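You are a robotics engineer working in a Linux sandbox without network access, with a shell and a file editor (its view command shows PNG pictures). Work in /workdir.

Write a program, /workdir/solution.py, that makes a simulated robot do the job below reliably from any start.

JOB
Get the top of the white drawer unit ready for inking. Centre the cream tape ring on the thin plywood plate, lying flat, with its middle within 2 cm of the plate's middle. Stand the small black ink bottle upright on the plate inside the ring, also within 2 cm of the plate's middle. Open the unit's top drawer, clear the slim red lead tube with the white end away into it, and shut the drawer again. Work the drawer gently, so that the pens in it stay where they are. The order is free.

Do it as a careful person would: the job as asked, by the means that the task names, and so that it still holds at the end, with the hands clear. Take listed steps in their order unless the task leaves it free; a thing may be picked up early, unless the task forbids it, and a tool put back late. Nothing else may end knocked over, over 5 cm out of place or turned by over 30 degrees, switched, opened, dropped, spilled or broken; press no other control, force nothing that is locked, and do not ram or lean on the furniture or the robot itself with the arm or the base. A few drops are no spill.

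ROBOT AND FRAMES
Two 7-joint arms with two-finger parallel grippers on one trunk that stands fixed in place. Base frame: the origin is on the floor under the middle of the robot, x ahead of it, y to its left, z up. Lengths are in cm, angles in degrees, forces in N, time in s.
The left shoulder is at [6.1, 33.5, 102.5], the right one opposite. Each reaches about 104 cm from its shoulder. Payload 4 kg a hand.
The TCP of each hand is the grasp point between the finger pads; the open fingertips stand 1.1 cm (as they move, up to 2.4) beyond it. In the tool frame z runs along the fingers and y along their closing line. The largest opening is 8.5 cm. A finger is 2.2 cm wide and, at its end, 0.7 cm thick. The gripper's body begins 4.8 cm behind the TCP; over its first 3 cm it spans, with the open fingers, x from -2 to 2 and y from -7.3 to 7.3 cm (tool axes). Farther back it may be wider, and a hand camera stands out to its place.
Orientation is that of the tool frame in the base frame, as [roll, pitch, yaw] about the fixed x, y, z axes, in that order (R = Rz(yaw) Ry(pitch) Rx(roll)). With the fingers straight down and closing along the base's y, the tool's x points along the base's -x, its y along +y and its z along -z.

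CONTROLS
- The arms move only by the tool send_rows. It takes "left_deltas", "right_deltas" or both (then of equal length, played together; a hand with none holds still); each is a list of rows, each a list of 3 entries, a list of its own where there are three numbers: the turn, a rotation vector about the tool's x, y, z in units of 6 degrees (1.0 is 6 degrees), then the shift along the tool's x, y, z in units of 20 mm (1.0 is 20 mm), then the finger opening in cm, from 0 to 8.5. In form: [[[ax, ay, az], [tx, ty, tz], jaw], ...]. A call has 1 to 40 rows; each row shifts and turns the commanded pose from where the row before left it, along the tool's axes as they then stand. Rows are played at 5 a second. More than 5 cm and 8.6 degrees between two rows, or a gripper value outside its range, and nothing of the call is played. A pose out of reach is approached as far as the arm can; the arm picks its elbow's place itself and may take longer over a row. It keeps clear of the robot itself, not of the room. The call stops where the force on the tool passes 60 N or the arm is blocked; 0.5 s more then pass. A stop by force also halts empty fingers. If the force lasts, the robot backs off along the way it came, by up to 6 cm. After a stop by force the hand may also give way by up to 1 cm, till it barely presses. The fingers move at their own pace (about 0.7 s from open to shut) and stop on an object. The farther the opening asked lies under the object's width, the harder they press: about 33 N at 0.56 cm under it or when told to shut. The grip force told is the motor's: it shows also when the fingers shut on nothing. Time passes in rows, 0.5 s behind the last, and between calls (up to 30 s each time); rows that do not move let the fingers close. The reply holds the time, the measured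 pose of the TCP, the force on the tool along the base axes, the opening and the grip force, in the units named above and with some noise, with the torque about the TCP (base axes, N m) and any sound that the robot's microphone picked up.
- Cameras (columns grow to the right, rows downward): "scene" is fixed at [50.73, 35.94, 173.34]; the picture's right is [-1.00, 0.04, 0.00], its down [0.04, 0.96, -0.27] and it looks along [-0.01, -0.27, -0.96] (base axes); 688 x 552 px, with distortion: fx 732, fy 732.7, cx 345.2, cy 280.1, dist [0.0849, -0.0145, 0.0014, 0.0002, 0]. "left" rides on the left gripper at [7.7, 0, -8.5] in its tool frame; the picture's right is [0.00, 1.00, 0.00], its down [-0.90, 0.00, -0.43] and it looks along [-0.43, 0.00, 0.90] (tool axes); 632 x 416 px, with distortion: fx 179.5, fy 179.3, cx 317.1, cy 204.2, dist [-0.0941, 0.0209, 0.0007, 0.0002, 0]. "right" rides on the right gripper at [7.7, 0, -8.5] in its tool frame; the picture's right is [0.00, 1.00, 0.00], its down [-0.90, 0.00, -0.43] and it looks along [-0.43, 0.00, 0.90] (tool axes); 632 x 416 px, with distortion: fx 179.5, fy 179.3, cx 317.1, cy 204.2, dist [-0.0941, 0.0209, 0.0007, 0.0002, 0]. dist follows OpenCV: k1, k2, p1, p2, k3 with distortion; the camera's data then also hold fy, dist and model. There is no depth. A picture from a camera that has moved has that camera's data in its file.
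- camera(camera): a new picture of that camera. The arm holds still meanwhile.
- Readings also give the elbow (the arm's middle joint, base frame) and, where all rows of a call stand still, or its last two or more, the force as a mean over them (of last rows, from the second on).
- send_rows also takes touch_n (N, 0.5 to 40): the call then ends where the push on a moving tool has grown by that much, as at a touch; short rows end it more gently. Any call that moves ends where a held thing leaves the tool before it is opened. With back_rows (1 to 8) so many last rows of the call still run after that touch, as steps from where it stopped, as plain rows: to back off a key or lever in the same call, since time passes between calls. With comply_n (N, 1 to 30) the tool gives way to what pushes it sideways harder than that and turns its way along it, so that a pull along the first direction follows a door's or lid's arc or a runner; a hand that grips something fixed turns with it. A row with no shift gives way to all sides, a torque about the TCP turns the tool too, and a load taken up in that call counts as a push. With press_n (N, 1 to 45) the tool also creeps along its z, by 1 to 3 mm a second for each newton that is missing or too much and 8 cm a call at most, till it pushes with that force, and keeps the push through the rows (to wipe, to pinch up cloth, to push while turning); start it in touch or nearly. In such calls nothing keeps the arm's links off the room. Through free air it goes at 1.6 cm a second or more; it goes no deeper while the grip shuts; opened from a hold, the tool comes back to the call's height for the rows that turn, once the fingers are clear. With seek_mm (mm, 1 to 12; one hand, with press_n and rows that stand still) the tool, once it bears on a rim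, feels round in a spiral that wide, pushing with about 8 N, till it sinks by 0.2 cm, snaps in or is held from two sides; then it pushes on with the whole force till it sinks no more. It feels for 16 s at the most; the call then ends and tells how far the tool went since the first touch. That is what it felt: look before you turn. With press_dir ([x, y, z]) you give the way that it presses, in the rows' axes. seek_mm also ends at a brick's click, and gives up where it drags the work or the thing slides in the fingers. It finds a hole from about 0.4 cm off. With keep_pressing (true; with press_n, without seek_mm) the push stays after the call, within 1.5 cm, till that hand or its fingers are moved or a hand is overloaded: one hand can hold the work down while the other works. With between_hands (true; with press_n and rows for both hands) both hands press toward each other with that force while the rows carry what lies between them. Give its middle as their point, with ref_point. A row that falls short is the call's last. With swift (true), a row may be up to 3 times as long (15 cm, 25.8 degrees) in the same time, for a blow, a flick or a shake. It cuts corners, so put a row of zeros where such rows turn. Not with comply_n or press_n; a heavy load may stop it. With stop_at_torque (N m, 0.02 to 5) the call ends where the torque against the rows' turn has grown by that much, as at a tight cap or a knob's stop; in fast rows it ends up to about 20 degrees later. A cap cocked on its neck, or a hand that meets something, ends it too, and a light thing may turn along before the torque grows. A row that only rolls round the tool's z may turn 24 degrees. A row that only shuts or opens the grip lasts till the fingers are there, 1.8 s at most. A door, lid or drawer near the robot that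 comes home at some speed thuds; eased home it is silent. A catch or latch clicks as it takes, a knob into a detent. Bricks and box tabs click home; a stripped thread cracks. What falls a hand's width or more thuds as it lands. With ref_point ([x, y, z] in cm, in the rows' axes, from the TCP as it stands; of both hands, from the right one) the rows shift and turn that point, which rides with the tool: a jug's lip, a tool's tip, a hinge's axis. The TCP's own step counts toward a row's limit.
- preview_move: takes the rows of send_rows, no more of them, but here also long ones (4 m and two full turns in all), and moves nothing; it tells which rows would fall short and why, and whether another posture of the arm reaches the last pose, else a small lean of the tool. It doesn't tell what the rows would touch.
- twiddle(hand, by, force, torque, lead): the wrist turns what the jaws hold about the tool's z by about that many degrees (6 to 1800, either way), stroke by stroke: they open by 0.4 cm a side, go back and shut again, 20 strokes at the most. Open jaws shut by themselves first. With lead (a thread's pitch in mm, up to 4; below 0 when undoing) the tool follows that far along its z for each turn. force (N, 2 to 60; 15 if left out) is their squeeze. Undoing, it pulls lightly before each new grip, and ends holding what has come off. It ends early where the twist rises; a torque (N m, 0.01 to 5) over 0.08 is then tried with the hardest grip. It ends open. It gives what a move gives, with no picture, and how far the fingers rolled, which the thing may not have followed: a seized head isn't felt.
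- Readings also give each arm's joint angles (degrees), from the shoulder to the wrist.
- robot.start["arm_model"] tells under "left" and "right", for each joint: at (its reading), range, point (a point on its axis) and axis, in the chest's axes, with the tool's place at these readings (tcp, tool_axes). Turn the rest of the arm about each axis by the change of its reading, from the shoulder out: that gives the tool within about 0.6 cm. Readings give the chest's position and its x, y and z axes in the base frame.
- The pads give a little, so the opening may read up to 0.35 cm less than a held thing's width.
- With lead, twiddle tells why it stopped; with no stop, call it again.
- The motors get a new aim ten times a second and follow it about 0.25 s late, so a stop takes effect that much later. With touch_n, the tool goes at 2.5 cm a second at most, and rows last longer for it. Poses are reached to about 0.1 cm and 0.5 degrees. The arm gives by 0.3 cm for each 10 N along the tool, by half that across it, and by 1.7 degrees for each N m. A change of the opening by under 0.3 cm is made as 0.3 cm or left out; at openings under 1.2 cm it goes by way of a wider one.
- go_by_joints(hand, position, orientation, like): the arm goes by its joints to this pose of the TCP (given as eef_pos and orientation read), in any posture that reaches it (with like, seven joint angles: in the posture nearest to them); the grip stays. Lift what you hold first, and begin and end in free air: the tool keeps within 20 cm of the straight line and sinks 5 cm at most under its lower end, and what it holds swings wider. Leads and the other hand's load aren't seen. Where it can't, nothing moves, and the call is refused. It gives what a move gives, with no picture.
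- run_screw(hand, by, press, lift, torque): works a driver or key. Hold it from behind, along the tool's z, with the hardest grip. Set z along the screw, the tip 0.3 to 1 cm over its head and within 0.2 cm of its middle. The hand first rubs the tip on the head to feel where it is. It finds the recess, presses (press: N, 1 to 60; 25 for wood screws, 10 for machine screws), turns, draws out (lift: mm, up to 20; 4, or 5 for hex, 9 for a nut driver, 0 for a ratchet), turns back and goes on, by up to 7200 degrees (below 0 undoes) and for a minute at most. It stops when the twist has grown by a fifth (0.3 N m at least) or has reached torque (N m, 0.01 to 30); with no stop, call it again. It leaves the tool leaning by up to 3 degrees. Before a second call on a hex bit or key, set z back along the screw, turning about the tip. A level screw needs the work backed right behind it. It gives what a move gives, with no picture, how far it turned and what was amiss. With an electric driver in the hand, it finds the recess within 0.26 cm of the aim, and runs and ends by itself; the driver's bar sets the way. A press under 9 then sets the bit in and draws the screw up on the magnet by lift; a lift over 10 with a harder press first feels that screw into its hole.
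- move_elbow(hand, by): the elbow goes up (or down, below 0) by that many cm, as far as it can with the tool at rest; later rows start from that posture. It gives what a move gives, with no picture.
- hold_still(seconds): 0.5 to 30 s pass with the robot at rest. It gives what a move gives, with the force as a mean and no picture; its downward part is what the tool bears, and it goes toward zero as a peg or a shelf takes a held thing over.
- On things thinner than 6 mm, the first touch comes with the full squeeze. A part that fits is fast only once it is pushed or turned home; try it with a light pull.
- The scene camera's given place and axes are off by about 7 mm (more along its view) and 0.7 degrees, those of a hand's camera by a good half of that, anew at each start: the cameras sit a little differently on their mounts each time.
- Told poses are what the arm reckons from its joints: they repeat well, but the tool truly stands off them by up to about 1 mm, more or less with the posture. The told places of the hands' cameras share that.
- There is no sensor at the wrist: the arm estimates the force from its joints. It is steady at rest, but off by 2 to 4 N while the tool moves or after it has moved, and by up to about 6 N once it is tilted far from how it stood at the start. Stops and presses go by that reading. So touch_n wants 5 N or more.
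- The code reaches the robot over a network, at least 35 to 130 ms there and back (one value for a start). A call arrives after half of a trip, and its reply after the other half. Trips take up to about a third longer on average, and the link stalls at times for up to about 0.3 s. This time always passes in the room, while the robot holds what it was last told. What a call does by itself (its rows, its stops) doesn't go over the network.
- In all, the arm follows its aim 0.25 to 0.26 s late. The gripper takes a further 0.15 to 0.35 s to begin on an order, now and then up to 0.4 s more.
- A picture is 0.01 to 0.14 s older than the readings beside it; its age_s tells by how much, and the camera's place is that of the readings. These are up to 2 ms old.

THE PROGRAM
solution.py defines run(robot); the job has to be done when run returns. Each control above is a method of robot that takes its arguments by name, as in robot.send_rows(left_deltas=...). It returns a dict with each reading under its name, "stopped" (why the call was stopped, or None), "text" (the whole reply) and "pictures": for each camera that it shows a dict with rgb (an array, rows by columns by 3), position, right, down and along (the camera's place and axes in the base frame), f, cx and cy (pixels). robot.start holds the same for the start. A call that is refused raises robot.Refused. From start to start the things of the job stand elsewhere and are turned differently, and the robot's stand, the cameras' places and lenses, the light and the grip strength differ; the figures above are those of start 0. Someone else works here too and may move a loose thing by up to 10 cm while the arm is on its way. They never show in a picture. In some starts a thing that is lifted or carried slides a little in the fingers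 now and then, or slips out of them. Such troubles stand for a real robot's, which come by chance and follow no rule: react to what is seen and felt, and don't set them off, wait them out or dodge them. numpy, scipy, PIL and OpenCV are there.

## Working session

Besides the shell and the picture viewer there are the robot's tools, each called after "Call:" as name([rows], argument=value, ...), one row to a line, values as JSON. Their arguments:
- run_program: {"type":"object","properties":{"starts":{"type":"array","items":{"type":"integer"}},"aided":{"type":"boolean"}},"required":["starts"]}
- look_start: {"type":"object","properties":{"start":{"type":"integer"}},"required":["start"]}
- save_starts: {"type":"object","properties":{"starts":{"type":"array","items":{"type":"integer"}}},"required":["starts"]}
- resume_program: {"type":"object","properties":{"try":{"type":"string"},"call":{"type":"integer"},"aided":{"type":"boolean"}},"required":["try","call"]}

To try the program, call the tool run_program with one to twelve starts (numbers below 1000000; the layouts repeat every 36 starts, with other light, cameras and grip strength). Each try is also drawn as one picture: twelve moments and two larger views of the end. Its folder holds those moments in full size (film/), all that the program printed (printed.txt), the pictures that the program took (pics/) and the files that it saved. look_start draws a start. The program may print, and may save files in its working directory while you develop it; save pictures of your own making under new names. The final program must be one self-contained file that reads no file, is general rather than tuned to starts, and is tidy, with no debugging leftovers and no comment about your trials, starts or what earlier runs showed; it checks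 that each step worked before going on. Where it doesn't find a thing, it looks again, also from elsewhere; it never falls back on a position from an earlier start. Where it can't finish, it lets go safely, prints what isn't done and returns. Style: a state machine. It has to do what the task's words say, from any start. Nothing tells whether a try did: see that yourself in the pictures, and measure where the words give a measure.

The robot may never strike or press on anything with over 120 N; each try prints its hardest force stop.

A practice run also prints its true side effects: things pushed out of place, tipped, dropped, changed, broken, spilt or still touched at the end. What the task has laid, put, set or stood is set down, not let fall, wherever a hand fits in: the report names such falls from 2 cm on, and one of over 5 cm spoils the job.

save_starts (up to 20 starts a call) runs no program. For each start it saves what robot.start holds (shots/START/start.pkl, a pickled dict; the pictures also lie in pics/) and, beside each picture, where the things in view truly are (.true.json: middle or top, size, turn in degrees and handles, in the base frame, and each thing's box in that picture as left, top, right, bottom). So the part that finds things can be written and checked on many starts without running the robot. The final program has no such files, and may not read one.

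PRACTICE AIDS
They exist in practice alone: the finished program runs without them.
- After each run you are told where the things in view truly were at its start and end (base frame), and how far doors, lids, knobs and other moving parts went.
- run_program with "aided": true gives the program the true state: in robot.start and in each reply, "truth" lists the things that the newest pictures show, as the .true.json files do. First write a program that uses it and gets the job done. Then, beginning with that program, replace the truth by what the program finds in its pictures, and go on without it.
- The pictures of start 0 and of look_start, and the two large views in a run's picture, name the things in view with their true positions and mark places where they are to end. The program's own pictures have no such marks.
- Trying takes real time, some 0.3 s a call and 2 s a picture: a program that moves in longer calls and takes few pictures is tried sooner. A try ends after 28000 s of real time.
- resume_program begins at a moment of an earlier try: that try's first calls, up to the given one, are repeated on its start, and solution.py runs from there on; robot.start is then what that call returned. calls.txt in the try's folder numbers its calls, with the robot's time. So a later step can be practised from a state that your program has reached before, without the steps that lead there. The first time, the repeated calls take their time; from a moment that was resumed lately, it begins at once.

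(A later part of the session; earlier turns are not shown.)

```bash
cd /workdir/dev; cat src/b_arm.py
```

```text
# ------------------------------------------------------------------------- the robot's body

def fingertip(gap):
    """How far the fingertips stand beyond the TCP; they swing forward as they shut."""
    return min(2.4, np.sqrt(5.715 ** 2 - (gap / 2 - 0.55) ** 2) - 3.25)


def hand_spheres(gap):
    """Spheres (x, y, z, radius) in the tool's frame that enclose the gripper and its camera."""
    pad, tip, share = gap / 2, fingertip(gap), gap / FULL_GAP
    knee = np.array([0.6, pad + 2.3, tip - 5.2, 1.3])
    knuckle = np.array([0.6, 5.5 + 0.7 * share, -6.3 - 2.4 * share, 1.5])
    finger = np.array([
        [PAD_HALF_WIDTH, pad, tip, 0], [PAD_HALF_WIDTH, pad + 0.7, tip, 0],
        [0.75, pad + 0.4, tip - 1.1, 0.5], [0.6, pad + 0.7, tip - 2.5, 0.8],
        [0.5, pad + 1.1, tip - 3.8, 1.1], knee, (knee + knuckle) / 2, knuckle,
        [1.1, pad / 2 + 1.3, -5.4, 1.3]])
    body = np.array([
        [0, 1.9, -7.6, 2.8], [-5, 1, -9.3, 1.3], [-5, 1, -11.4, 1.3], [6.2, 2.8, -16, 3.6]])
    axis = [[0, 0, -7.4, 2.8], [0, 0, -11.5, 4.4], [0, 0, -14.5, 4.6], [0, 0, -18.5, 5.0], [8.3, 0, -9.9, 3.1]]
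    return np.vstack([finger * [x, y, 1, 1] for x in (1, -1) for y in (1, -1)]
                     + [body, body * [1, -1, 1, 1], axis])


class Arm:
    """Kinematics of one arm, for stacks of postures (n x 7)."""

    # Spheres along the links: from joint, to joint, share of the way, radius with a margin.
    LINKS = np.array([
        [1, 3, 0.25, 7.3], [1, 3, 0.45, 6.5], [1, 3, 0.65, 6.8], [1, 3, 0.83, 7.8], [3, 5, 0, 8.6],
        [3, 5, 0.22, 7.6], [3, 5, 0.42, 6.3], [3, 5, 0.6, 5.8], [3, 5, 0.8, 6.6], [5, 6, 0, 7.3],
        [5, 6, 0.45, 6.0]])
    FIRST_LOWER = 7         # from this sphere on, a link can meet the arm's own column

    def __init__(self, side, start):
        model, chest = start["arm_model"][side], np.array(start["chest axes"])
        origin = np.array(start["chest position"])
        self.side = side
        self.base = np.eye(4)
        self.given = np.radians(model["at"])
        self.low, self.high = np.radians(model["range"]).T
        self.points = model["point"] @ chest + origin
        self.axes = model["axis"] @ chest
        self.axes /= norm(self.axes)[:, None]
        self.skews = np.cross(np.eye(3), self.axes[:, None, :])
        self.tool = pose(model["tcp"] @ chest + origin)
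        self.tool[:3, :3] = Rotation.from_matrix((model["tool_axes"] @ chest).T).as_matrix()
        self.straight, points, axes = (part[0] for part in self.forward(np.zeros(7)))
        self.signs = np.sign(axes.sum(axis=1))
        self.upper, self.fore, self.hand = np.diff([*points[1::2, 2], self.straight[2, 3]])

    @property
    def shoulder(self):
        return apply(self.base, self.points[1:2])[0]

    def column(self):
        return solid(self.shoulder, 0, (0, 0), (0, self.shoulder[2] + 6), rounding=6.5)

    def forward(self, q):
        """The tool's pose and each joint's point and axis."""
        angles = (np.atleast_2d(q) - self.given)[..., None, None]
        T = np.zeros(angles.shape[:2] + (4, 4))
        R = T[..., :3, :3]
        R[:] = np.eye(3) + np.sin(angles) * self.skews + (1 - np.cos(angles)) * (self.skews @ self.skews)
        T[..., :3, 3] = self.points - (R @ self.points[..., None])[..., 0]
        T[..., 3, 3] = 1
        for i in range(7):
            T[:, i] = (T[:, i - 1] if i else self.base) @ T[:, i]
        points = (R @ self.points[..., None])[..., 0] + T[..., :3, 3]
        return T[:, 6] @ self.tool, points, (R @ self.axes[..., None])[..., 0]

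    def step(self, q, target, rounds=2):
        """Least joint motion to a nearby pose, as the robot's own controller makes it."""
        for _ in range(rounds):
            T, points, axes = self.forward(q)
            J = np.concatenate([np.cross(axes, T[:, None, :3, 3] - points) / 100, axes], axis=2)
            error = np.hstack([(target[:3, 3] - T[:, :3, 3]) / 100,
                               np.cross(T[:, :3, :3], target[:3, :3], axis=-2).sum(axis=2) / 2])
            q = q + (J @ np.linalg.solve(np.swapaxes(J, 1, 2) @ J + 1e-5 * np.eye(6), error[..., None]))[..., 0]
        return q

    def reaches(self, target):
        span = norm(target[:3, 3] - self.hand * target[:3, 2] - self.shoulder)
        return 26 < span < self.upper + self.fore - 0.3

    def postures(self, target):
        """Postures for a pose within reach, the elbow swung to many places."""
        line = target[:3, 3] - self.hand * target[:3, 2] - self.shoulder
        span = norm(line)
        line = line / span
        aside = np.cross([0, 0, 1], line) / norm(line[:2])
        out = direction(np.arange(-108, 109, 12)) @ [np.cross(line, aside), aside]
        lean = np.arccos((self.upper ** 2 + span ** 2 - self.fore ** 2) / (2 * self.upper * span))
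        bend = np.arccos((span ** 2 - self.upper ** 2 - self.fore ** 2) / (2 * self.upper * self.fore))
        along, hinge = np.cos(lean) * line + np.sin(lean) * out, np.cross(out, line)
        upper = Rotation.from_matrix(np.stack([np.cross(hinge, along), hinge, along], axis=2))
        fore = upper * Rotation.from_euler("y", bend)
        hand = Rotation.from_matrix(target[:3, :3] @ self.straight[:3, :3].T)
        shoulder, wrist = (self.both_branches(turn) for turn in (
            Rotation.from_matrix(self.base[:3, :3]).inv() * upper, fore.inv() * hand))
        q = np.vstack([np.c_[s, np.full(len(s), bend), w] for s in shoulder for w in wrist]) * self.signs
        return self.step((q + np.pi) % (2 * np.pi) - np.pi, target, rounds=4)

    @staticmethod
    def both_branches(turn):
        """The two sets of roll, bend and roll angles that make the turn."""
        M = turn.as_matrix()
        angles = np.c_[np.arctan2(M[:, 1, 2], M[:, 0, 2]), np.arccos(np.clip(M[:, 2, 2], -1, 1)),
                       np.arctan2(M[:, 2, 1], -M[:, 2, 0])]
        return angles, angles * [1, -1, 1] + [np.pi, 0, np.pi]

    def joint_room(self, q):
        """Degrees left to the nearest joint stop."""
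        return np.degrees(np.minimum(q - self.low, self.high - q).min(axis=-1))

    def link_spheres(self, points):
        first, last = self.LINKS[:, :2].astype(int).T
        share = self.LINKS[:, 2:3]
        return (1 - share) * points[:, first] + share * points[:, last], self.LINKS[:, 3]

    def spheres(self, q, gap):
        """Centres and radii of the spheres that enclose links and hand."""
        T, points, _ = self.forward(q)
        hand, (centres, radii) = hand_spheres(gap), self.link_spheres(points)
        return np.hstack([centres, apply(T, hand[:, :3])]), np.r_[radii, hand[:, 3]]

    def gap_to(self, solids, centres, radii):
        """The least gap of the arm's spheres to the solids and to its own column."""
        lower = slice(self.FIRST_LOWER, None)
        return np.minimum(clearance(centres, radii, solids),
                          clearance(centres[:, lower], radii[lower], [self.column()]))


# ------------------------------------------------------------------------------ planning

# A straight stretch of a stroke: where it ends, the finger gap on the way, what is to be
# kept clear of, and spheres (tool frame) for the thing that is carried.
Leg = namedtuple("Leg", "pose gap solids load", defaults=[np.zeros((0, 4))])
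Plan = namedtuple("Plan", "cost arm choice postures")


def leg_poses(start, leg):
    shift, turn = offset(start, leg.pose)
    count = int(max(norm(shift) / 2.0, norm(turn) / 8.0)) + 1
    return between(start, leg.pose, np.linspace(0, 1, count + 1))


def hand_fits(legs, give=0.0):
    """Whether the hand and its load stay clear all along the legs."""
    for before, leg in zip(legs[:1] + legs, legs):
        spheres = np.vstack([hand_spheres(leg.gap), leg.load])
        centres = apply(leg_poses(before.pose, leg), spheres[:, :3])
        if clearance(centres, spheres[:, 3], leg.solids).min() < -give:
            return False
    return True


def follow(arm, q, legs, give=0.0):
    """Follow the legs from each posture. Gives the best one's cost and its way, or None.

    q is a pair: the postures and a cost for each. give relaxes the margins.
    """
    q, cost = q
    way, strain = q[None], np.zeros(len(q))
    for before, leg in zip(legs[:1] + legs, legs):
        for target in leg_poses(before.pose, leg):
            q = arm.step(way[-1], target)
            T, points, _ = arm.forward(q)
            gap, room = arm.gap_to(leg.solids, *arm.link_spheres(points)), arm.joint_room(q)
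            stride = np.abs(q - way[-1]).max(axis=1)
            strain = np.maximum(strain, np.maximum(1 - gap / 4, 0) + np.maximum(1 - room / 20, 0))
            keep = ((gap > -give) & (room > 7 - 4 * give) & (stride < 0.45 + give)
                    & (np.abs(T - target).max(axis=(1, 2)) < 0.1))
            if not keep.any():
                return None
            way, strain = np.concatenate([way, q[None]])[:, keep], strain[keep]
            cost = (cost + 0.25 * stride)[keep]
    cost = cost + 2 * strain
    return cost.min(), way[:, cost.argmin()]


def best_plan(arms, postures, penalties, choices, make_legs):
    """The cheapest way to do one of the choices, which are pairs of cost and parameters."""
    best = None
    options = [(cost + penalties[side], side, choice) for cost, choice in choices for side in arms]
    for cost, side, choice in sorted(options, key=lambda option: option[0]):
        if best and cost + 1.0 > best.cost:
            break
        arm = arms[side]
        legs = make_legs(arm, *choice)
        if not all(arm.reaches(leg.pose) for leg in legs) or not hand_fits(legs):
            continue
        q = arm.postures(legs[0].pose)
        travel = np.abs(q - postures[side]) * [1, 1, 1, 1, 1, 1, 0.5]
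        costs = cost + 0.5 * travel.max(axis=1) + 0.15 * travel.sum(axis=1)
        hopeful = costs < (best.cost if best else np.inf)
        result = follow(arm, (q[hopeful], costs[hopeful]), legs) if hopeful.any() else None
        if result and (best is None or result[0] < best.cost):
            best = Plan(result[0], arm, choice, result[1])
    return best


def joint_line(a, b, stride=0.035):
    return np.linspace(a, b, int(np.abs(b - a).max() / stride) + 2)


def find_route(arm, start, goal, gap_at, rng):
    """Postures from start to goal with clear joint-space lines between them, or None.

    gap_at(q) gives the clearance. Near an end that is itself tight, less is accepted.
    """
    ends, end_gaps = np.array([start, goal]), gap_at(np.array([start, goal]))

    def clear_share(a, b):
        q = joint_line(a, b)
        needed = (end_gaps - 0.3 + 4 * norm(q[:, None] - ends)).min(axis=1).clip(max=1.5)
        blocked = np.flatnonzero(gap_at(q) < needed)
        return (max(blocked[0] - 2, 0) / (len(q) - 1)) if len(blocked) else 1.0

    def grow(tree, target):
        way = min(tree, key=lambda way: norm(way[-1] - target))
        share = clear_share(way[-1], target)
        if share > 0:
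            tree.append(way + [way[-1] + share * (target - way[-1])])
        return share

    route = [start, goal] if clear_share(start, goal) == 1 else None
    trees = [[start]], [[goal]]
    for attempt in range(0 if route else 1500):
        spread = 0.4 + attempt / 600
        one, other = trees[attempt % 2], trees[1 - attempt % 2]
        target = rng.uniform(np.maximum(ends.min(axis=0) - spread, arm.low + 0.1),
                             np.minimum(ends.max(axis=0) + spread, arm.high - 0.1))
        if grow(one, target) > 0 and grow(other, one[-1][-1]) == 1:
            route = trees[0][-1] + trees[1][-1][-2::-1]
            break
    if route is None:
        return None
    for _ in range(120 if len(route) > 2 else 0):
        i, j = np.sort(rng.choice(len(route) - 1, 2, replace=False))
        a, b = (route[k] + rng.random() * (route[k + 1] - route[k]) for k in (i, j))
        if clear_share(a, b) == 1:
            route = route[:i + 1] + [a, b] + route[j + 1:]
    kept = [start]
    while len(route) > 1:
        skip = next(k for k in range(len(route) - 1, 0, -1) if k == 1 or clear_share(route[0], route[k]) == 1)
        route = route[skip:]
        kept.append(route[0])
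    return kept


class Body:
    """The robot's controls in the unit's frame."""

    def __init__(self, robot):
        self.robot = robot
        self.reading = robot.start
        self.arms = {side: Arm(side, robot.start) for side in SIDES}
        self.asked = {side: min(FULL_GAP, robot.start[side + "_finger_gap"]) for side in SIDES}
        self.base = np.eye(4)
        self.rng = np.random.default_rng(0)

    def set_base(self, base):
        self.base = base
        for arm in self.arms.values():
            arm.base = base

    def tcp(self, side):
        roll, pitch, yaw = self.reading[side + "_orientation"]
        return self.base @ pose(self.reading[side + "_eef_pos"], z=yaw, y=pitch, x=roll)

    def joints(self, side):
        return np.radians(self.reading[side + "_joint angles"])

    def gap(self, side):
        return float(np.clip(self.reading[side + "_finger_gap"], 0, FULL_GAP))

    def spheres(self, side):
        centres, radii = self.arms[side].spheres(self.joints(side), self.gap(side))
        return centres[0], radii

    def send(self, side, rows, **options):
        """Play the rows; gives the reason if they were stopped."""
        for first in range(0, len(rows), 40):
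            try:
                self.reading = self.robot.send_rows(**{side + "_deltas": rows[first:first + 40]}, **options)
            except self.robot.Refused as refusal:
                raise Setback(f"a move was refused: {refusal}") from None
            if self.reading["stopped"]:
                return self.reading["stopped"]
        return None

    def move(self, side, target, pace=2.5, ease=True, **options):
        """Go straight to the pose, by about pace cm in a row at the fastest."""
        start = self.tcp(side)
        shift, turn = offset(start, target)
        count = int(max(norm(shift) / pace, norm(turn) / min(8, 5 * pace)) * (1.5 if ease else 1)) + 1
        shares = np.linspace(0, 1, count + 1)
        poses = between(start, target, shares ** 2 * (3 - 2 * shares) if ease else shares)
        rows = []
        for a, b in zip(poses, poses[1:]):
            shift, turn = offset(a, b)
            rows.append([(turn / 6).tolist(), (shift @ a[:3, :3] / 2).tolist(), self.asked[side]])
        return self.send(side, rows, **options)

    def grip(self, side, gap):
        gap = float(np.clip(gap, 0, FULL_GAP))
        if abs(gap - self.asked[side]) > 0.1:
            self.asked[side] = gap
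            self.send(side, [[[0, 0, 0], [0, 0, 0], gap]] * 2)

    def hop(self, side, goal):
        """Go along a joint-space line, in parts where the tool would swing out too far."""
        arm, start = self.arms[side], self.joints(side)
        poses = arm.forward(np.linspace(start, goal, 9))[0]
        track = poses[:, :3, 3]
        if (norm(track - np.linspace(track[0], track[-1], 9)).max() > 12
                or track[:, 2].min() < min(track[0, 2], track[-1, 2]) - 3):
            self.hop(side, (start + goal) / 2)
            self.hop(side, goal)
            return
        T = np.linalg.inv(self.base) @ poses[-1]
        yaw, pitch, roll = np.degrees([np.arctan2(T[1, 0], T[0, 0]), np.arcsin(np.clip(-T[2, 0], -1, 1)),
                                       np.arctan2(T[2, 1], T[2, 2])]).tolist()
        try:
            self.reading = self.robot.go_by_joints(hand=side, position=T[:3, 3].tolist(),
                                                   orientation=[roll, pitch, yaw], like=np.degrees(goal).tolist())
        except self.robot.Refused as refusal:
            raise Setback(f"a move was refused: {refusal}") from None
        if self.reading["stopped"] or np.abs(self.joints(side) - goal).max() > 0.25:
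            raise Setback(f"the {side} arm did not arrive: {self.reading['stopped']}")

    def route(self, side, goal, solids, mind_other_arm):
        arm = self.arms[side]
        other_centres, other_radii = self.spheres(other(side))

        def gap_at(q):
            centres, radii = arm.spheres(q, self.gap(side))
            gaps = arm.gap_to(solids, centres, radii)
            if mind_other_arm:
                gaps = np.minimum(gaps, sphere_gap(centres, radii, other_centres, other_radii) - 2)
            return gaps

        return find_route(arm, self.joints(side), goal, gap_at, self.rng)

    def travel(self, side, postures, solids):
        """Bring the arm to the first of the postures, with the other arm clear of them all."""
        route = self.route(side, postures[0], solids, mind_other_arm=False)
        if route is None:
            raise Setback(f"no clear way for the {side} arm")
        swept = np.vstack([joint_line(a, b, 0.15) for a, b in zip(route, route[1:])] + [postures[::2]])
        centres, radii = self.arms[side].spheres(swept, FULL_GAP)
        if sphere_gap(centres, radii, *self.spheres(other(side))).min() < 3:
            self.park(other(side), solids, centres.reshape(-1, 3), np.tile(radii, len(centres)))
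        for goal in route[1:]:
            self.hop(side, goal)

    def park(self, side, solids, busy_centres, busy_radii):
        """Fold the arm up somewhere clear of the busy space."""
        arm, now = self.arms[side], self.joints(side)
        q = np.array([[swing, lean, 0, bend, 0, min(180 - lean - bend, 100), np.degrees(now[6])]
                      for swing in range(-150, 151, 15) for lean in (0, -20) for bend in (125, 100, 75)])
        q = np.radians(q) * np.r_[arm.signs[:6], 1]
        centres, radii = arm.spheres(q, FULL_GAP)
        apart = np.array([sphere_gap(each, radii, busy_centres, busy_radii) for each in centres])
        cost = np.abs(q - now).max(axis=1) + 0.15 * np.maximum(15 - apart, 0)
        fit = np.flatnonzero((arm.gap_to(solids, centres, radii) > 2) & (apart > 4))
        for index in fit[np.argsort(cost[fit])][:3]:
            route = self.route(side, q[index], solids, mind_other_arm=True)
            if route:
                for goal in route[1:]:
                    self.hop(side, goal)
                return
        raise Setback(f"the {side} arm cannot get out of the way")


def other(side):
    return SIDES[1 - SIDES.index(side)]


def sphere_gap(centres, radii, other_centres, other_radii):
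    """The least gap between each set of spheres in a stack and another set."""
    return (norm(centres[..., None, :] - other_centres) - radii[:, None] - other_radii).min(axis=(-1, -2))
```

```bash
cd /workdir/dev; cat src/d_job.py
```

```text
# ------------------------------------------------------------------------------- strokes

def pinch(xy, lowest, heading, tilt, width):
    """The pose that has the upright line through xy well within the pads' faces.

    The fingertips, shut to the width, reach down to the lowest height.
    """
    sin, cos, tip = np.sin(np.radians(tilt)), np.cos(np.radians(tilt)), fingertip(width)
    ahead = tip * sin + np.sign(tilt) * (PAD_HALF_WIDTH * (cos - 1) - 0.4 * abs(sin))
    height = lowest + tip * cos + PAD_HALF_WIDTH * abs(sin)
    return tool_pose([*(xy - ahead * direction(heading)), height], heading, tilt)


def load_spheres(grip, centres, radius):
    """Spheres of a held thing in the tool's frame."""
    return np.c_[apply(np.linalg.inv(grip), centres), np.full(len(centres), radius)]


def thing_solid(name, thing):
    """What the hand has to keep clear of."""
    half_sizes, rounding, height = {
        "plate": ((PLATE_LENGTH / 2, PLATE_WIDTH / 2), 0.2, PLATE_HEIGHT),
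        "ring": ((0, 0), RING_RADIUS + 0.3, RING_HEIGHT),
        "bottle": ((0, 0), BOTTLE_RADIUS + 0.6, BOTTLE_HEIGHT + 0.4),
        "tube": ((TUBE_LENGTH / 2, TUBE_WIDTH / 2), 0.3, TUBE_HEIGHT),
    }[name]
    if thing.lying:
        half_sizes, height = (BOTTLE_HEIGHT / 2 - BOTTLE_RADIUS, 0), 2 * BOTTLE_RADIUS + 0.2
    return solid(thing.xy, thing.yaw, half_sizes, (thing.base, thing.base + height), rounding)


# --------------------------------------------------------------------------- state machine

class State(Enum):
    FIND_UNIT = auto()
    SURVEY = auto()
    CHOOSE = auto()
    OPEN_DRAWER = auto()
    STOW_TUBE = auto()
    SHUT_DRAWER = auto()
    CENTRE_RING = auto()
    STAND_BOTTLE = auto()
    RECOVER = auto()
    FINISH = auto()
    END = auto()


# Viewpoints: the point aimed at, the distance, the headings that will do, and the tilt.
FRONT_VIEW = (24, 0, TOP_Z), 45, (0,), 55
PLAN_VIEW = (18, 0, TOP_Z), 30, (90, -90), 18
DRAWER_VIEW = (-5, 0, FLOOR_Z), 38, (0,), 33
SEARCH_VIEWS = [((12, -12, TOP_Z), 25, (0, 90), 18), ((12, 12, TOP_Z), 25, (0, -90), 18),
                ((34, 0, TOP_Z), 26, (0,), 33)]
WIDTHS = {"ring": 2 * RING_RADIUS, "bottle": 2 * BOTTLE_RADIUS, "tube": TUBE_WIDTH, "handle": BAR_WIDTH}


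class Job:
    """Each state is the method of its name, which gives the next state."""

    TRIES, SETBACKS = 6, 16

    def __init__(self, robot):
        self.robot = robot
        self.body = Body(robot)
        self.scene = Scene()
        self.calibration = None
        self.view = None            # the latest picture
        self.whites = {}            # the top's colour in each camera
        self.eyes = {}              # each camera's place on its hand
        self.side = "right"         # the arm that worked last
        self.held = None            # what that arm has gripped
        self.way_back = []          # poses that take the held thing back to where it was
        self.tries = Counter()
        self.failures = 0           # setbacks since a step last worked
        self.checked = False        # nothing was touched since the last survey

    def run(self):
        state = State.FIND_UNIT
        while state is not State.END:
            try:
                state = getattr(self, state.name.lower())()
            except Setback as setback:
                print(f"{state.name}: {setback}")
                self.tries[State.RECOVER] += 1
                self.failures += 1
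                state = State.RECOVER if self.tries[State.RECOVER] < self.SETBACKS else State.FINISH

    # ---- what is known

    def solids(self, without=None, travel=None):
        travel = (self.scene.travel or 0.0) if travel is None else travel
        return (furniture(self.body.base) + drawer_solids(travel)
                + [thing_solid(name, thing) for name, thing in self.scene.things.items() if name != without])

    def free_solids(self):
        """All that a hand on its way has to pass, the handle included."""
        front = -(self.scene.travel or 0.0)
        return self.solids() + [box((front + BAR_X, front), (-BAR_HALF_LENGTH, BAR_HALF_LENGTH),
                                    (BAR_Z - 0.5, BAR_Z + 0.5), rounding=0.5)]

    def apart(self, one, another):
        things = self.scene.things
        return norm(things[one].xy - things[another].xy) if one in things and another in things else np.inf

    def bottle_in_ring(self):
        return (self.apart("bottle", "ring") < RING_BORE - BOTTLE_RADIUS + 0.6
                and not self.scene.things["bottle"].lying)

    def ring_done(self):
        return self.apart("ring", "plate") < (1.6 if self.bottle_in_ring() else 0.9)

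    def bottle_done(self):
        return self.bottle_in_ring() and self.apart("bottle", "plate") < 1.6

    def drawer_shut(self):
        return self.scene.travel is not None and self.scene.travel < 0.45

    # ---- looking

    def picture(self, camera):
        return View(camera, self.robot.camera(camera=camera)["pictures"][camera], self.body)

    def look(self):
        """Take a picture with the hand that works; gives the names of what it shows."""
        view = self.view = self.picture(self.side)
        self.calibration.place(view)
        if view.eye[2] > TOP_Z + 8 and view.open_hand and self.calibration.count(self.side) < 7:
            self.calibration.learn([view])
            self.body.set_base(self.calibration.base(self.calibration.values))
        self.balance(view)
        return self.scene.update(view)

    def balance(self, view):
        if view.balance():
            self.whites[view.camera] = view.top_colour
        view.top_colour = self.whites.get(view.camera, np.full(3, np.nanpercentile(view.white, 92)))

    def view_from(self, aim, distance, headings, tilt):
        """Bring a hand's camera as near to the viewpoint as can be, and look."""
        solids = self.free_solids()

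        def make_legs(arm, heading, lean):
            T = tool_pose((0, 0, 0), heading, lean)
            T[:3, 3] = aim - apply(T, [self.eyes[arm.side] + [0, 0, distance]])[0]
            return [Leg(T, FULL_GAP, solids)]

        choices = [(abs(turn) / 20 + abs(lean - tilt) / 12, (heading + turn, lean))
                   for heading in headings for turn in range(-90, 91, 15) for lean in (5, 18, 33, 45, 55)]
        self.go_to_start(self.plan(choices, make_legs))
        return self.look()

    # ---- moving

    def plan(self, choices, make_legs):
        """The best way for one of the arms; after setbacks in a row, chance has a say in it."""
        body, spread = self.body, np.clip(self.failures - 1, 0, 3)
        choices = [(cost + spread * body.rng.random(), choice) for cost, choice in choices]
        penalties = {side: (side != self.side) + spread * body.rng.random() for side in SIDES}
        plan = best_plan(body.arms, {side: body.joints(side) for side in SIDES}, penalties, choices, make_legs)
        if plan is None:
            raise Setback("no arm has a clear way to do it")
        return plan

    def go_to_start(self, plan):
        self.body.travel(plan.arm.side, plan.postures, self.free_solids())
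        self.side = plan.arm.side
        self.body.grip(self.side, FULL_GAP)

    def move(self, target, **options):
        stopped = self.body.move(self.side, target, **options)
        if stopped:
            raise Setback(f"the {self.side} hand was stopped: {stopped}")

    def feel(self, target, pace, force):
        """Go toward the pose till something bears; gives the distance that is left."""
        left = norm(target[:3, 3] - self.body.tcp(self.side)[:3, 3])
        for _ in range(4):
            stopped = self.body.move(self.side, target, pace=pace, ease=False, touch_n=force)
            before, left = left, norm(target[:3, 3] - self.body.tcp(self.side)[:3, 3])
            if not stopped or "left the tool" in stopped or left < 0.45 or before - left < 0.25:
                break
        return left

    def suits(self, legs, reach):
        """Whether the legs begin within reach of the hand and can be followed from there."""
        body = self.body
        legs = [legs[0]._replace(pose=body.tcp(self.side))] + legs
        shift, turn = offset(legs[0].pose, legs[1].pose)
        return (norm(shift) < reach and norm(turn) < 10 and hand_fits(legs, give=0.1)
                and follow(body.arms[self.side], (body.joints(self.side)[None], np.zeros(1)), legs, give=0.8))

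    def approach(self, name, choices, make_legs):
        """Come up behind the grip, looking on the way, till the legs suit what is seen."""
        for _ in range(5):
            plan = self.plan(choices, make_legs)
            self.go_to_start(plan)
            if name not in self.look():
                raise Setback(f"the {name} is not seen from close by")
            hover, grip, *rest = make_legs(plan.arm, *plan.choice)
            if not self.suits([hover, grip, *rest], reach=2.0):
                continue
            self.body.grip(self.side, grip.gap)
            self.move(backed(grip.pose, NEAR))
            if name != "handle":
                self.look()
            _, grip, *rest = make_legs(plan.arm, *plan.choice)
            if self.suits([grip._replace(pose=backed(grip.pose, NEAR)), grip, *rest], reach=1.0):
                return [grip, *rest]
            self.move(hover.pose)
        raise Setback(f"the hand does not get in place for the {name}")

    def holds(self):
        body = self.body
        return (self.held is not None and body.reading[self.side + "_finger_force"] > 2
                and 0.4 < body.gap(self.side) < WIDTHS[self.held] + 0.5)

    def check_hold(self):
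        if not self.holds():
            raise Setback(f"the {self.held} is not in the fingers")

    def take(self, name, grip):
        """Bring the open fingers round the thing and shut them on it."""
        self.checked = False
        self.move(backed(grip, NEAR - 0.5))
        if self.feel(grip, pace=0.5, force=9) > 0.5:
            raise Setback(f"the fingers met something on the way to the {name}")
        self.body.grip(self.side, WIDTHS[name] - 1.0)
        self.held, self.way_back = name, [grip]
        self.scene.things.pop(name, None)
        self.check_hold()

    def set_down(self, drop):
        """Lower the held thing till it bears; gives whether that was at the height expected."""
        if self.body.tcp(self.side)[2, 3] > drop[2, 3] + 4:
            self.move(raised(drop, 3))
        return self.feel(raised(drop, -0.35), pace=0.25, force=6) < 1.6

    def release(self, away):
        self.body.grip(self.side, away.gap)
        self.held, self.failures = None, 0
        self.move(away.pose, pace=1.5)
        self.look()

    def transfer(self, name, choices, make_legs, onto=None):
        """Take the thing, carry it, see that its place is still there, set it down and draw back."""
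        grip, *carry, drop, away = self.approach(name, choices, make_legs)
        self.take(name, grip.pose)
        for leg in carry:
            self.move(leg.pose, pace=1.5)
            self.way_back.insert(0, leg.pose)
            self.check_hold()
        if onto and self.has_moved(onto):
            raise Setback(f"the {onto} has been moved")
        if not self.set_down(drop.pose):
            raise Setback(f"the {name} does not come down")
        self.release(away)

    def has_moved(self, name):
        """Whether the thing clearly shows elsewhere, past what the hand holds."""
        view = self.picture(self.side)
        self.calibration.place(view)
        self.balance(view)
        sighting, _ = self.scene.sight(view, name)
        return sighting.score > 0.7 and norm(sighting.pose[:2] - self.scene.thing(name).xy) > 1.2

    # ---- strokes

    def round_stroke(self, name, goal, gap, lowest, lift):
        """Choices and legs that take the ring or the upright bottle to the goal."""
        width = WIDTHS[name]

        def make_legs(arm, swing, tilt, high):
            thing, (goal_xy, goal_z), solids = self.scene.thing(name), goal(), self.solids(without=name)
            if thing.lying:
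                raise Setback("the bottle lies on its side")
            grip, drop = (pinch(xy, base + lowest, bearing(xy - arm.shoulder[:2]) + swing, tilt, width)
                          for xy, base in ((thing.xy, thing.base), (goal_xy, goal_z)))
            load = load_spheres(grip, [*thing.xy, thing.base] + (width / 2 - 0.3) * circle(12), 0.6)
            level = TOP_Z + (BOTTLE_HEIGHT + 1.5 if high else lift)
            return [Leg(backed(grip, HOVER), FULL_GAP, solids), Leg(grip, gap, solids),
                    Leg(raised(grip, level - thing.base), width, solids),
                    Leg(raised(drop, level - goal_z), width, solids, load),
                    Leg(drop, width, solids), Leg(backed(drop, HOVER), gap, solids)]

        choices = [(0.03 * tilt + abs(swing) / 90 + 1.5 * high, (swing, tilt, high))
                   for tilt in (0, 12, 24, 34, 42, 48, 53, 57, 61) for high in (False, True)
                   for swing in (0, 15, -15, 30, -30, 50, -50, 75, -75, 105, -105, 140, -140, 180)]
        return choices, make_legs

    def righting_stroke(self, goal):
        """Choices and legs that take the lying bottle and stand it at the goal."""
        width = WIDTHS["bottle"]

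        def make_legs(arm, swing, tilt):
            bottle, (goal_xy, goal_z), solids = self.scene.thing("bottle"), goal(), self.solids(without="bottle")
            if not bottle.lying:
                raise Setback("the bottle stands after all")
            lying = pose((*bottle.xy, bottle.base + BOTTLE_RADIUS), z=bottle.yaw) @ pose((-BOTTLE_HEIGHT / 2, 0, 0), y=90)
            hold = pinch(np.array([-0.35, 0]), RING_HEIGHT + 0.2, 0 if tilt > 0 else 180, tilt, width)
            grip = lying @ hold
            drop = pose((*goal_xy, goal_z), z=bearing(goal_xy - arm.shoulder[:2]) + swing) @ hold
            load = load_spheres(hold, grid([0], [0], (1, 3.5, 6)), 2.0)
            return [Leg(backed(grip, HOVER), FULL_GAP, solids), Leg(grip, 5.5, solids),
                    Leg(raised(grip, 4.5), width, solids), Leg(raised(drop, 3.5), width, solids, load),
                    Leg(drop, width, solids), Leg(backed(drop, HOVER), 7.0, solids)]

        choices = [(abs(swing) / 90 + abs(tilt - 55) / 60, (swing, tilt))
                   for swing in range(-150, 181, 30) for tilt in (48, 55, 61, -28, -35, -42)]
        return choices, make_legs

    def tube_stroke(self, spots):
        """Choices and legs that lay the tube in the drawer; it stays over the top or the drawer."""
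        def make_legs(arm, flip, tilt, shift, skew, spot, turned, high):
            tube, solids = self.scene.thing("tube"), self.solids(without="tube")
            along = tube.yaw + flip
            grip = pinch(tube.xy + shift * direction(along), tube.base + 0.15, along + skew, tilt, TUBE_WIDTH)
            drop = pinch(spot + shift * direction(turned), FLOOR_Z + 0.15, turned, tilt, TUBE_WIDTH)
            line = tube.xy + np.outer(np.linspace(-6, 6, 7), direction(along + skew))
            load = load_spheres(grip, np.c_[line, np.full(len(line), tube.base + 0.7)], 1.3)
            level = TOP_Z + (BOTTLE_HEIGHT + 1.5 if high else 1.8)
            over = raised(drop, level - FLOOR_Z)
            edge = pose((min(grip[0, 3], 7) - over[0, 3], 0, 0)) @ over
            return [Leg(backed(grip, HOVER), FULL_GAP, solids), Leg(grip, 4.5 + abs(skew) / 15, solids),
                    Leg(raised(grip, level - tube.base), TUBE_WIDTH, solids),
                    Leg(edge, TUBE_WIDTH, solids, load), Leg(over, TUBE_WIDTH, solids, load),
                    Leg(drop, TUBE_WIDTH, solids), Leg(raised(drop, 14), 3.2, solids)]

        choices = [(abs(tilt) / 25 + abs(shift) / 2 + abs(skew) / 8 + cost + 1.5 * high,
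                    (flip, tilt, shift, skew, spot, turned, high))
                   for flip, tilt, shift, skew, (cost, spot), turned, high in itertools.product(
                       (0, 180), (0, 12, 22, 32, 42, -12, -22), (0, -2, 2), (0, 20, -20, 38, -38),
                       spots, (0, 180), (False, True))]
        return choices, make_legs

    def take_handle(self, goal):
        """Grip the handle so that the drawer can go to the goal; gives the way out from there."""
        def make_legs(arm, tilt, roll, swing):
            start, end = (tool_pose((BAR_X - travel, 0, BAR_Z), 0, tilt) @ pose(z=roll, y=swing)
                          @ pose((0, 0, 1.2 - fingertip(BAR_WIDTH))) for travel in (self.scene.travel, goal))
            before, after = self.solids(), self.solids(travel=goal)
            return [Leg(backed(start, 6), FULL_GAP, before), Leg(start, 2.8, before),
                    Leg(end, BAR_WIDTH, self.solids(travel=0)), Leg(backed(end, 5), 2.8, after)]

        choices = [(abs(tilt - 62) / 20 + abs(swing) / 30, (tilt, roll, swing))
                   for tilt in (36, 46, 54, 62, 72) for roll in (90, -90) for swing in (0, 15, -15, 30, -30, 42, -42)]
        grip, _, away = self.approach("handle", choices, make_legs)
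        self.take("handle", grip.pose)
        return away

    def glide(self, travel):
        """Slide the gripped drawer smoothly, so that nothing in it shifts; it ends at a jam."""
        before = self.body.tcp(self.side)
        try:
            self.move(pose((self.scene.travel - travel, 0, 0)) @ before, pace=0.82, touch_n=16)
        finally:
            self.scene.reckon(self.scene.travel + before[0, 3] - self.body.tcp(self.side)[0, 3])
        self.check_hold()

    def parking_place(self):
        """A clear place on the top for a bottle that is in the ring's way."""
        spots = grid((8, 14, 20), (-11, 0, 11), [TOP_Z])
        others = [solid(thing.xy, 0, (0, 0), (0, 200), 6) for name, thing in self.scene.things.items() if name != "bottle"]
        return spots[clearance(spots[:, None], 0, others).argmax(), :2], TOP_Z

    # ---- states

    def find_unit(self):
        body = self.body
        views = [View(camera, picture, body) for camera, picture in self.robot.start["pictures"].items()]
        self.eyes = {view.camera: view.on_tool[:3, 3] for view in views if view.camera in SIDES}
        for turn in (35, -70, None):
            score, unit = search_top(views)
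            if score > 200:
                self.calibration = Calibration(unit)
                self.calibration.learn(views)
                body.set_base(self.calibration.base(self.calibration.values))
                for view in views:
                    self.balance(view)
                    if view.camera == "scene":
                        self.scene.update(view)
                return State.SURVEY
            if turn:
                for side in SIDES:
                    body.move(side, raised(body.tcp(side), 5) @ pose(z=turn))
                views = [self.picture(camera) for camera in Calibration.CAMERAS]
        print("The drawer unit was not found.")
        return State.FINISH

    def survey(self):
        """Look at everything, from more and more places while something has not shown."""
        scene = self.scene
        unseen = {"handle", *Scene.NAMES} - ({"tube"} if scene.stowed else set())
        viewpoints = [FRONT_VIEW, PLAN_VIEW, *SEARCH_VIEWS]
        viewpoints.insert(0 if (scene.travel or 0) > 6 else len(viewpoints), DRAWER_VIEW)
        for number, viewpoint in enumerate(viewpoints):
            if unseen or (number < 2 and not self.tries[State.SURVEY]):
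                try:
                    unseen -= self.view_from(*viewpoint)
                except Setback as setback:
                    print(f"A viewpoint is left out: {setback}")
        self.tries[State.SURVEY] += 1
        self.checked = True
        return State.CHOOSE

    def choose(self):
        scene, steps = self.scene, []
        known = set(scene.things) | ({"tube"} if scene.stowed else set())
        if len(known) < len(Scene.NAMES) and not self.checked:
            return State.SURVEY
        if scene.travel is not None:
            if "tube" in scene.things and self.tries[State.STOW_TUBE] < self.TRIES:
                steps.append(State.STOW_TUBE if scene.travel > DRAWER_TRAVEL - 1.5 else State.OPEN_DRAWER)
            elif not self.drawer_shut():
                steps.append(State.SHUT_DRAWER)
        if {"plate", "ring"} <= known and not self.ring_done():
            in_the_way = min(self.apart("bottle", "ring"), self.apart("bottle", "plate")) < 7
            steps.append(State.STAND_BOTTLE if in_the_way else State.CENTRE_RING)
        elif {"plate", "ring", "bottle"} <= known and not self.bottle_done():
            steps.append(State.STAND_BOTTLE)
        steps = [step for step in steps if self.tries[step] < self.TRIES]
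        if not steps:
            return State.FINISH if self.checked else State.SURVEY
        step = min(steps, key=lambda step: self.tries[step] // 2)
        self.tries[step] += 1
        return step

    def open_drawer(self):
        away = self.take_handle(DRAWER_TRAVEL)
        self.glide(DRAWER_TRAVEL)
        self.release(away)
        return State.CHOOSE

    def shut_drawer(self):
        away = self.take_handle(0.0)
        if self.scene.travel > 1.5:
            self.glide(1.2)
        left = self.feel(pose((self.scene.travel + 2.0, 0, 0)) @ self.body.tcp(self.side), pace=0.08, force=8)
        self.check_hold()
        self.scene.reckon(0.0 if 0.45 < left < 2.9 else abs(left - 2.0))
        if not self.drawer_shut():
            raise Setback("the drawer does not come home where it should")
        self.release(away)
        return State.CHOOSE

    def stow_tube(self):
        self.view_from(*DRAWER_VIEW)
        self.transfer("tube", *self.tube_stroke(self.scene.free_spots(self.view)))
        return State.CHOOSE

    def centre_ring(self):
        def goal():
            return self.scene.thing("plate").xy, TOP_Z + PLATE_HEIGHT

        self.transfer("ring", *self.round_stroke("ring", goal, FULL_GAP, lowest=0.45, lift=1.7), onto="plate")
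        return State.CHOOSE

    def stand_bottle(self):
        def in_ring():
            return self.scene.thing("ring").xy, TOP_Z + PLATE_HEIGHT

        goal, onto = (in_ring, "ring") if self.ring_done() else (self.parking_place, None)
        if self.scene.thing("bottle").lying:
            self.transfer("bottle", *self.righting_stroke(goal), onto=onto)
        else:
            self.transfer("bottle", *self.round_stroke("bottle", goal, 7.0, lowest=RING_HEIGHT + 0.45, lift=3.5), onto=onto)
        return State.CHOOSE

    def let_go(self):
        """Put back what is still held, open the fingers and draw the hand out."""
        body, side = self.body, self.side
        if self.holds() and self.held != "handle":
            *carry, grip = self.way_back
            for target in carry:
                body.move(side, target, pace=1.5, touch_n=12)
                self.way_back.pop(0)
            self.set_down(grip)
        if self.held:
            body.grip(side, WIDTHS[self.held] + 1.9)
        self.held = None
        here = body.tcp(side)
        if here[2, 3] < TOP_Z + 10:
            in_drawer = here[2, 3] < TOP_Z and here[0, 3] > FRONT_THICKNESS - (self.scene.travel or 0)
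            body.move(side, raised(here, TOP_Z + 5 - here[2, 3]) if in_drawer else backed(here, 7), pace=1.0, touch_n=15)

    def recover(self):
        self.checked = False
        self.let_go()
        self.look()
        return State.SURVEY

    def finish(self):
        if self.calibration:
            try:
                self.let_go()
                for side in SIDES:
                    if self.body.tcp(side)[2, 3] < TOP_Z + 12:
                        self.body.park(side, self.free_solids(), *self.body.spheres(other(side)))
            except Setback as setback:
                print(f"A hand stays where it is: {setback}")
        done = {"the tape ring is not centred on the plate": self.apart("ring", "plate") < 2,
                "the ink bottle does not stand in the ring": self.bottle_in_ring() and self.apart("bottle", "plate") < 2,
                "the lead tube was not seen in the drawer": self.scene.stowed,
                "the drawer is not shut": self.drawer_shut()}
        missing = [words for words, ok in done.items() if not ok]
        print("Not done: " + "; ".join(missing) + "." if missing else "The job is done.")
        return State.END


def run(robot):
    Job(robot).run()
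```

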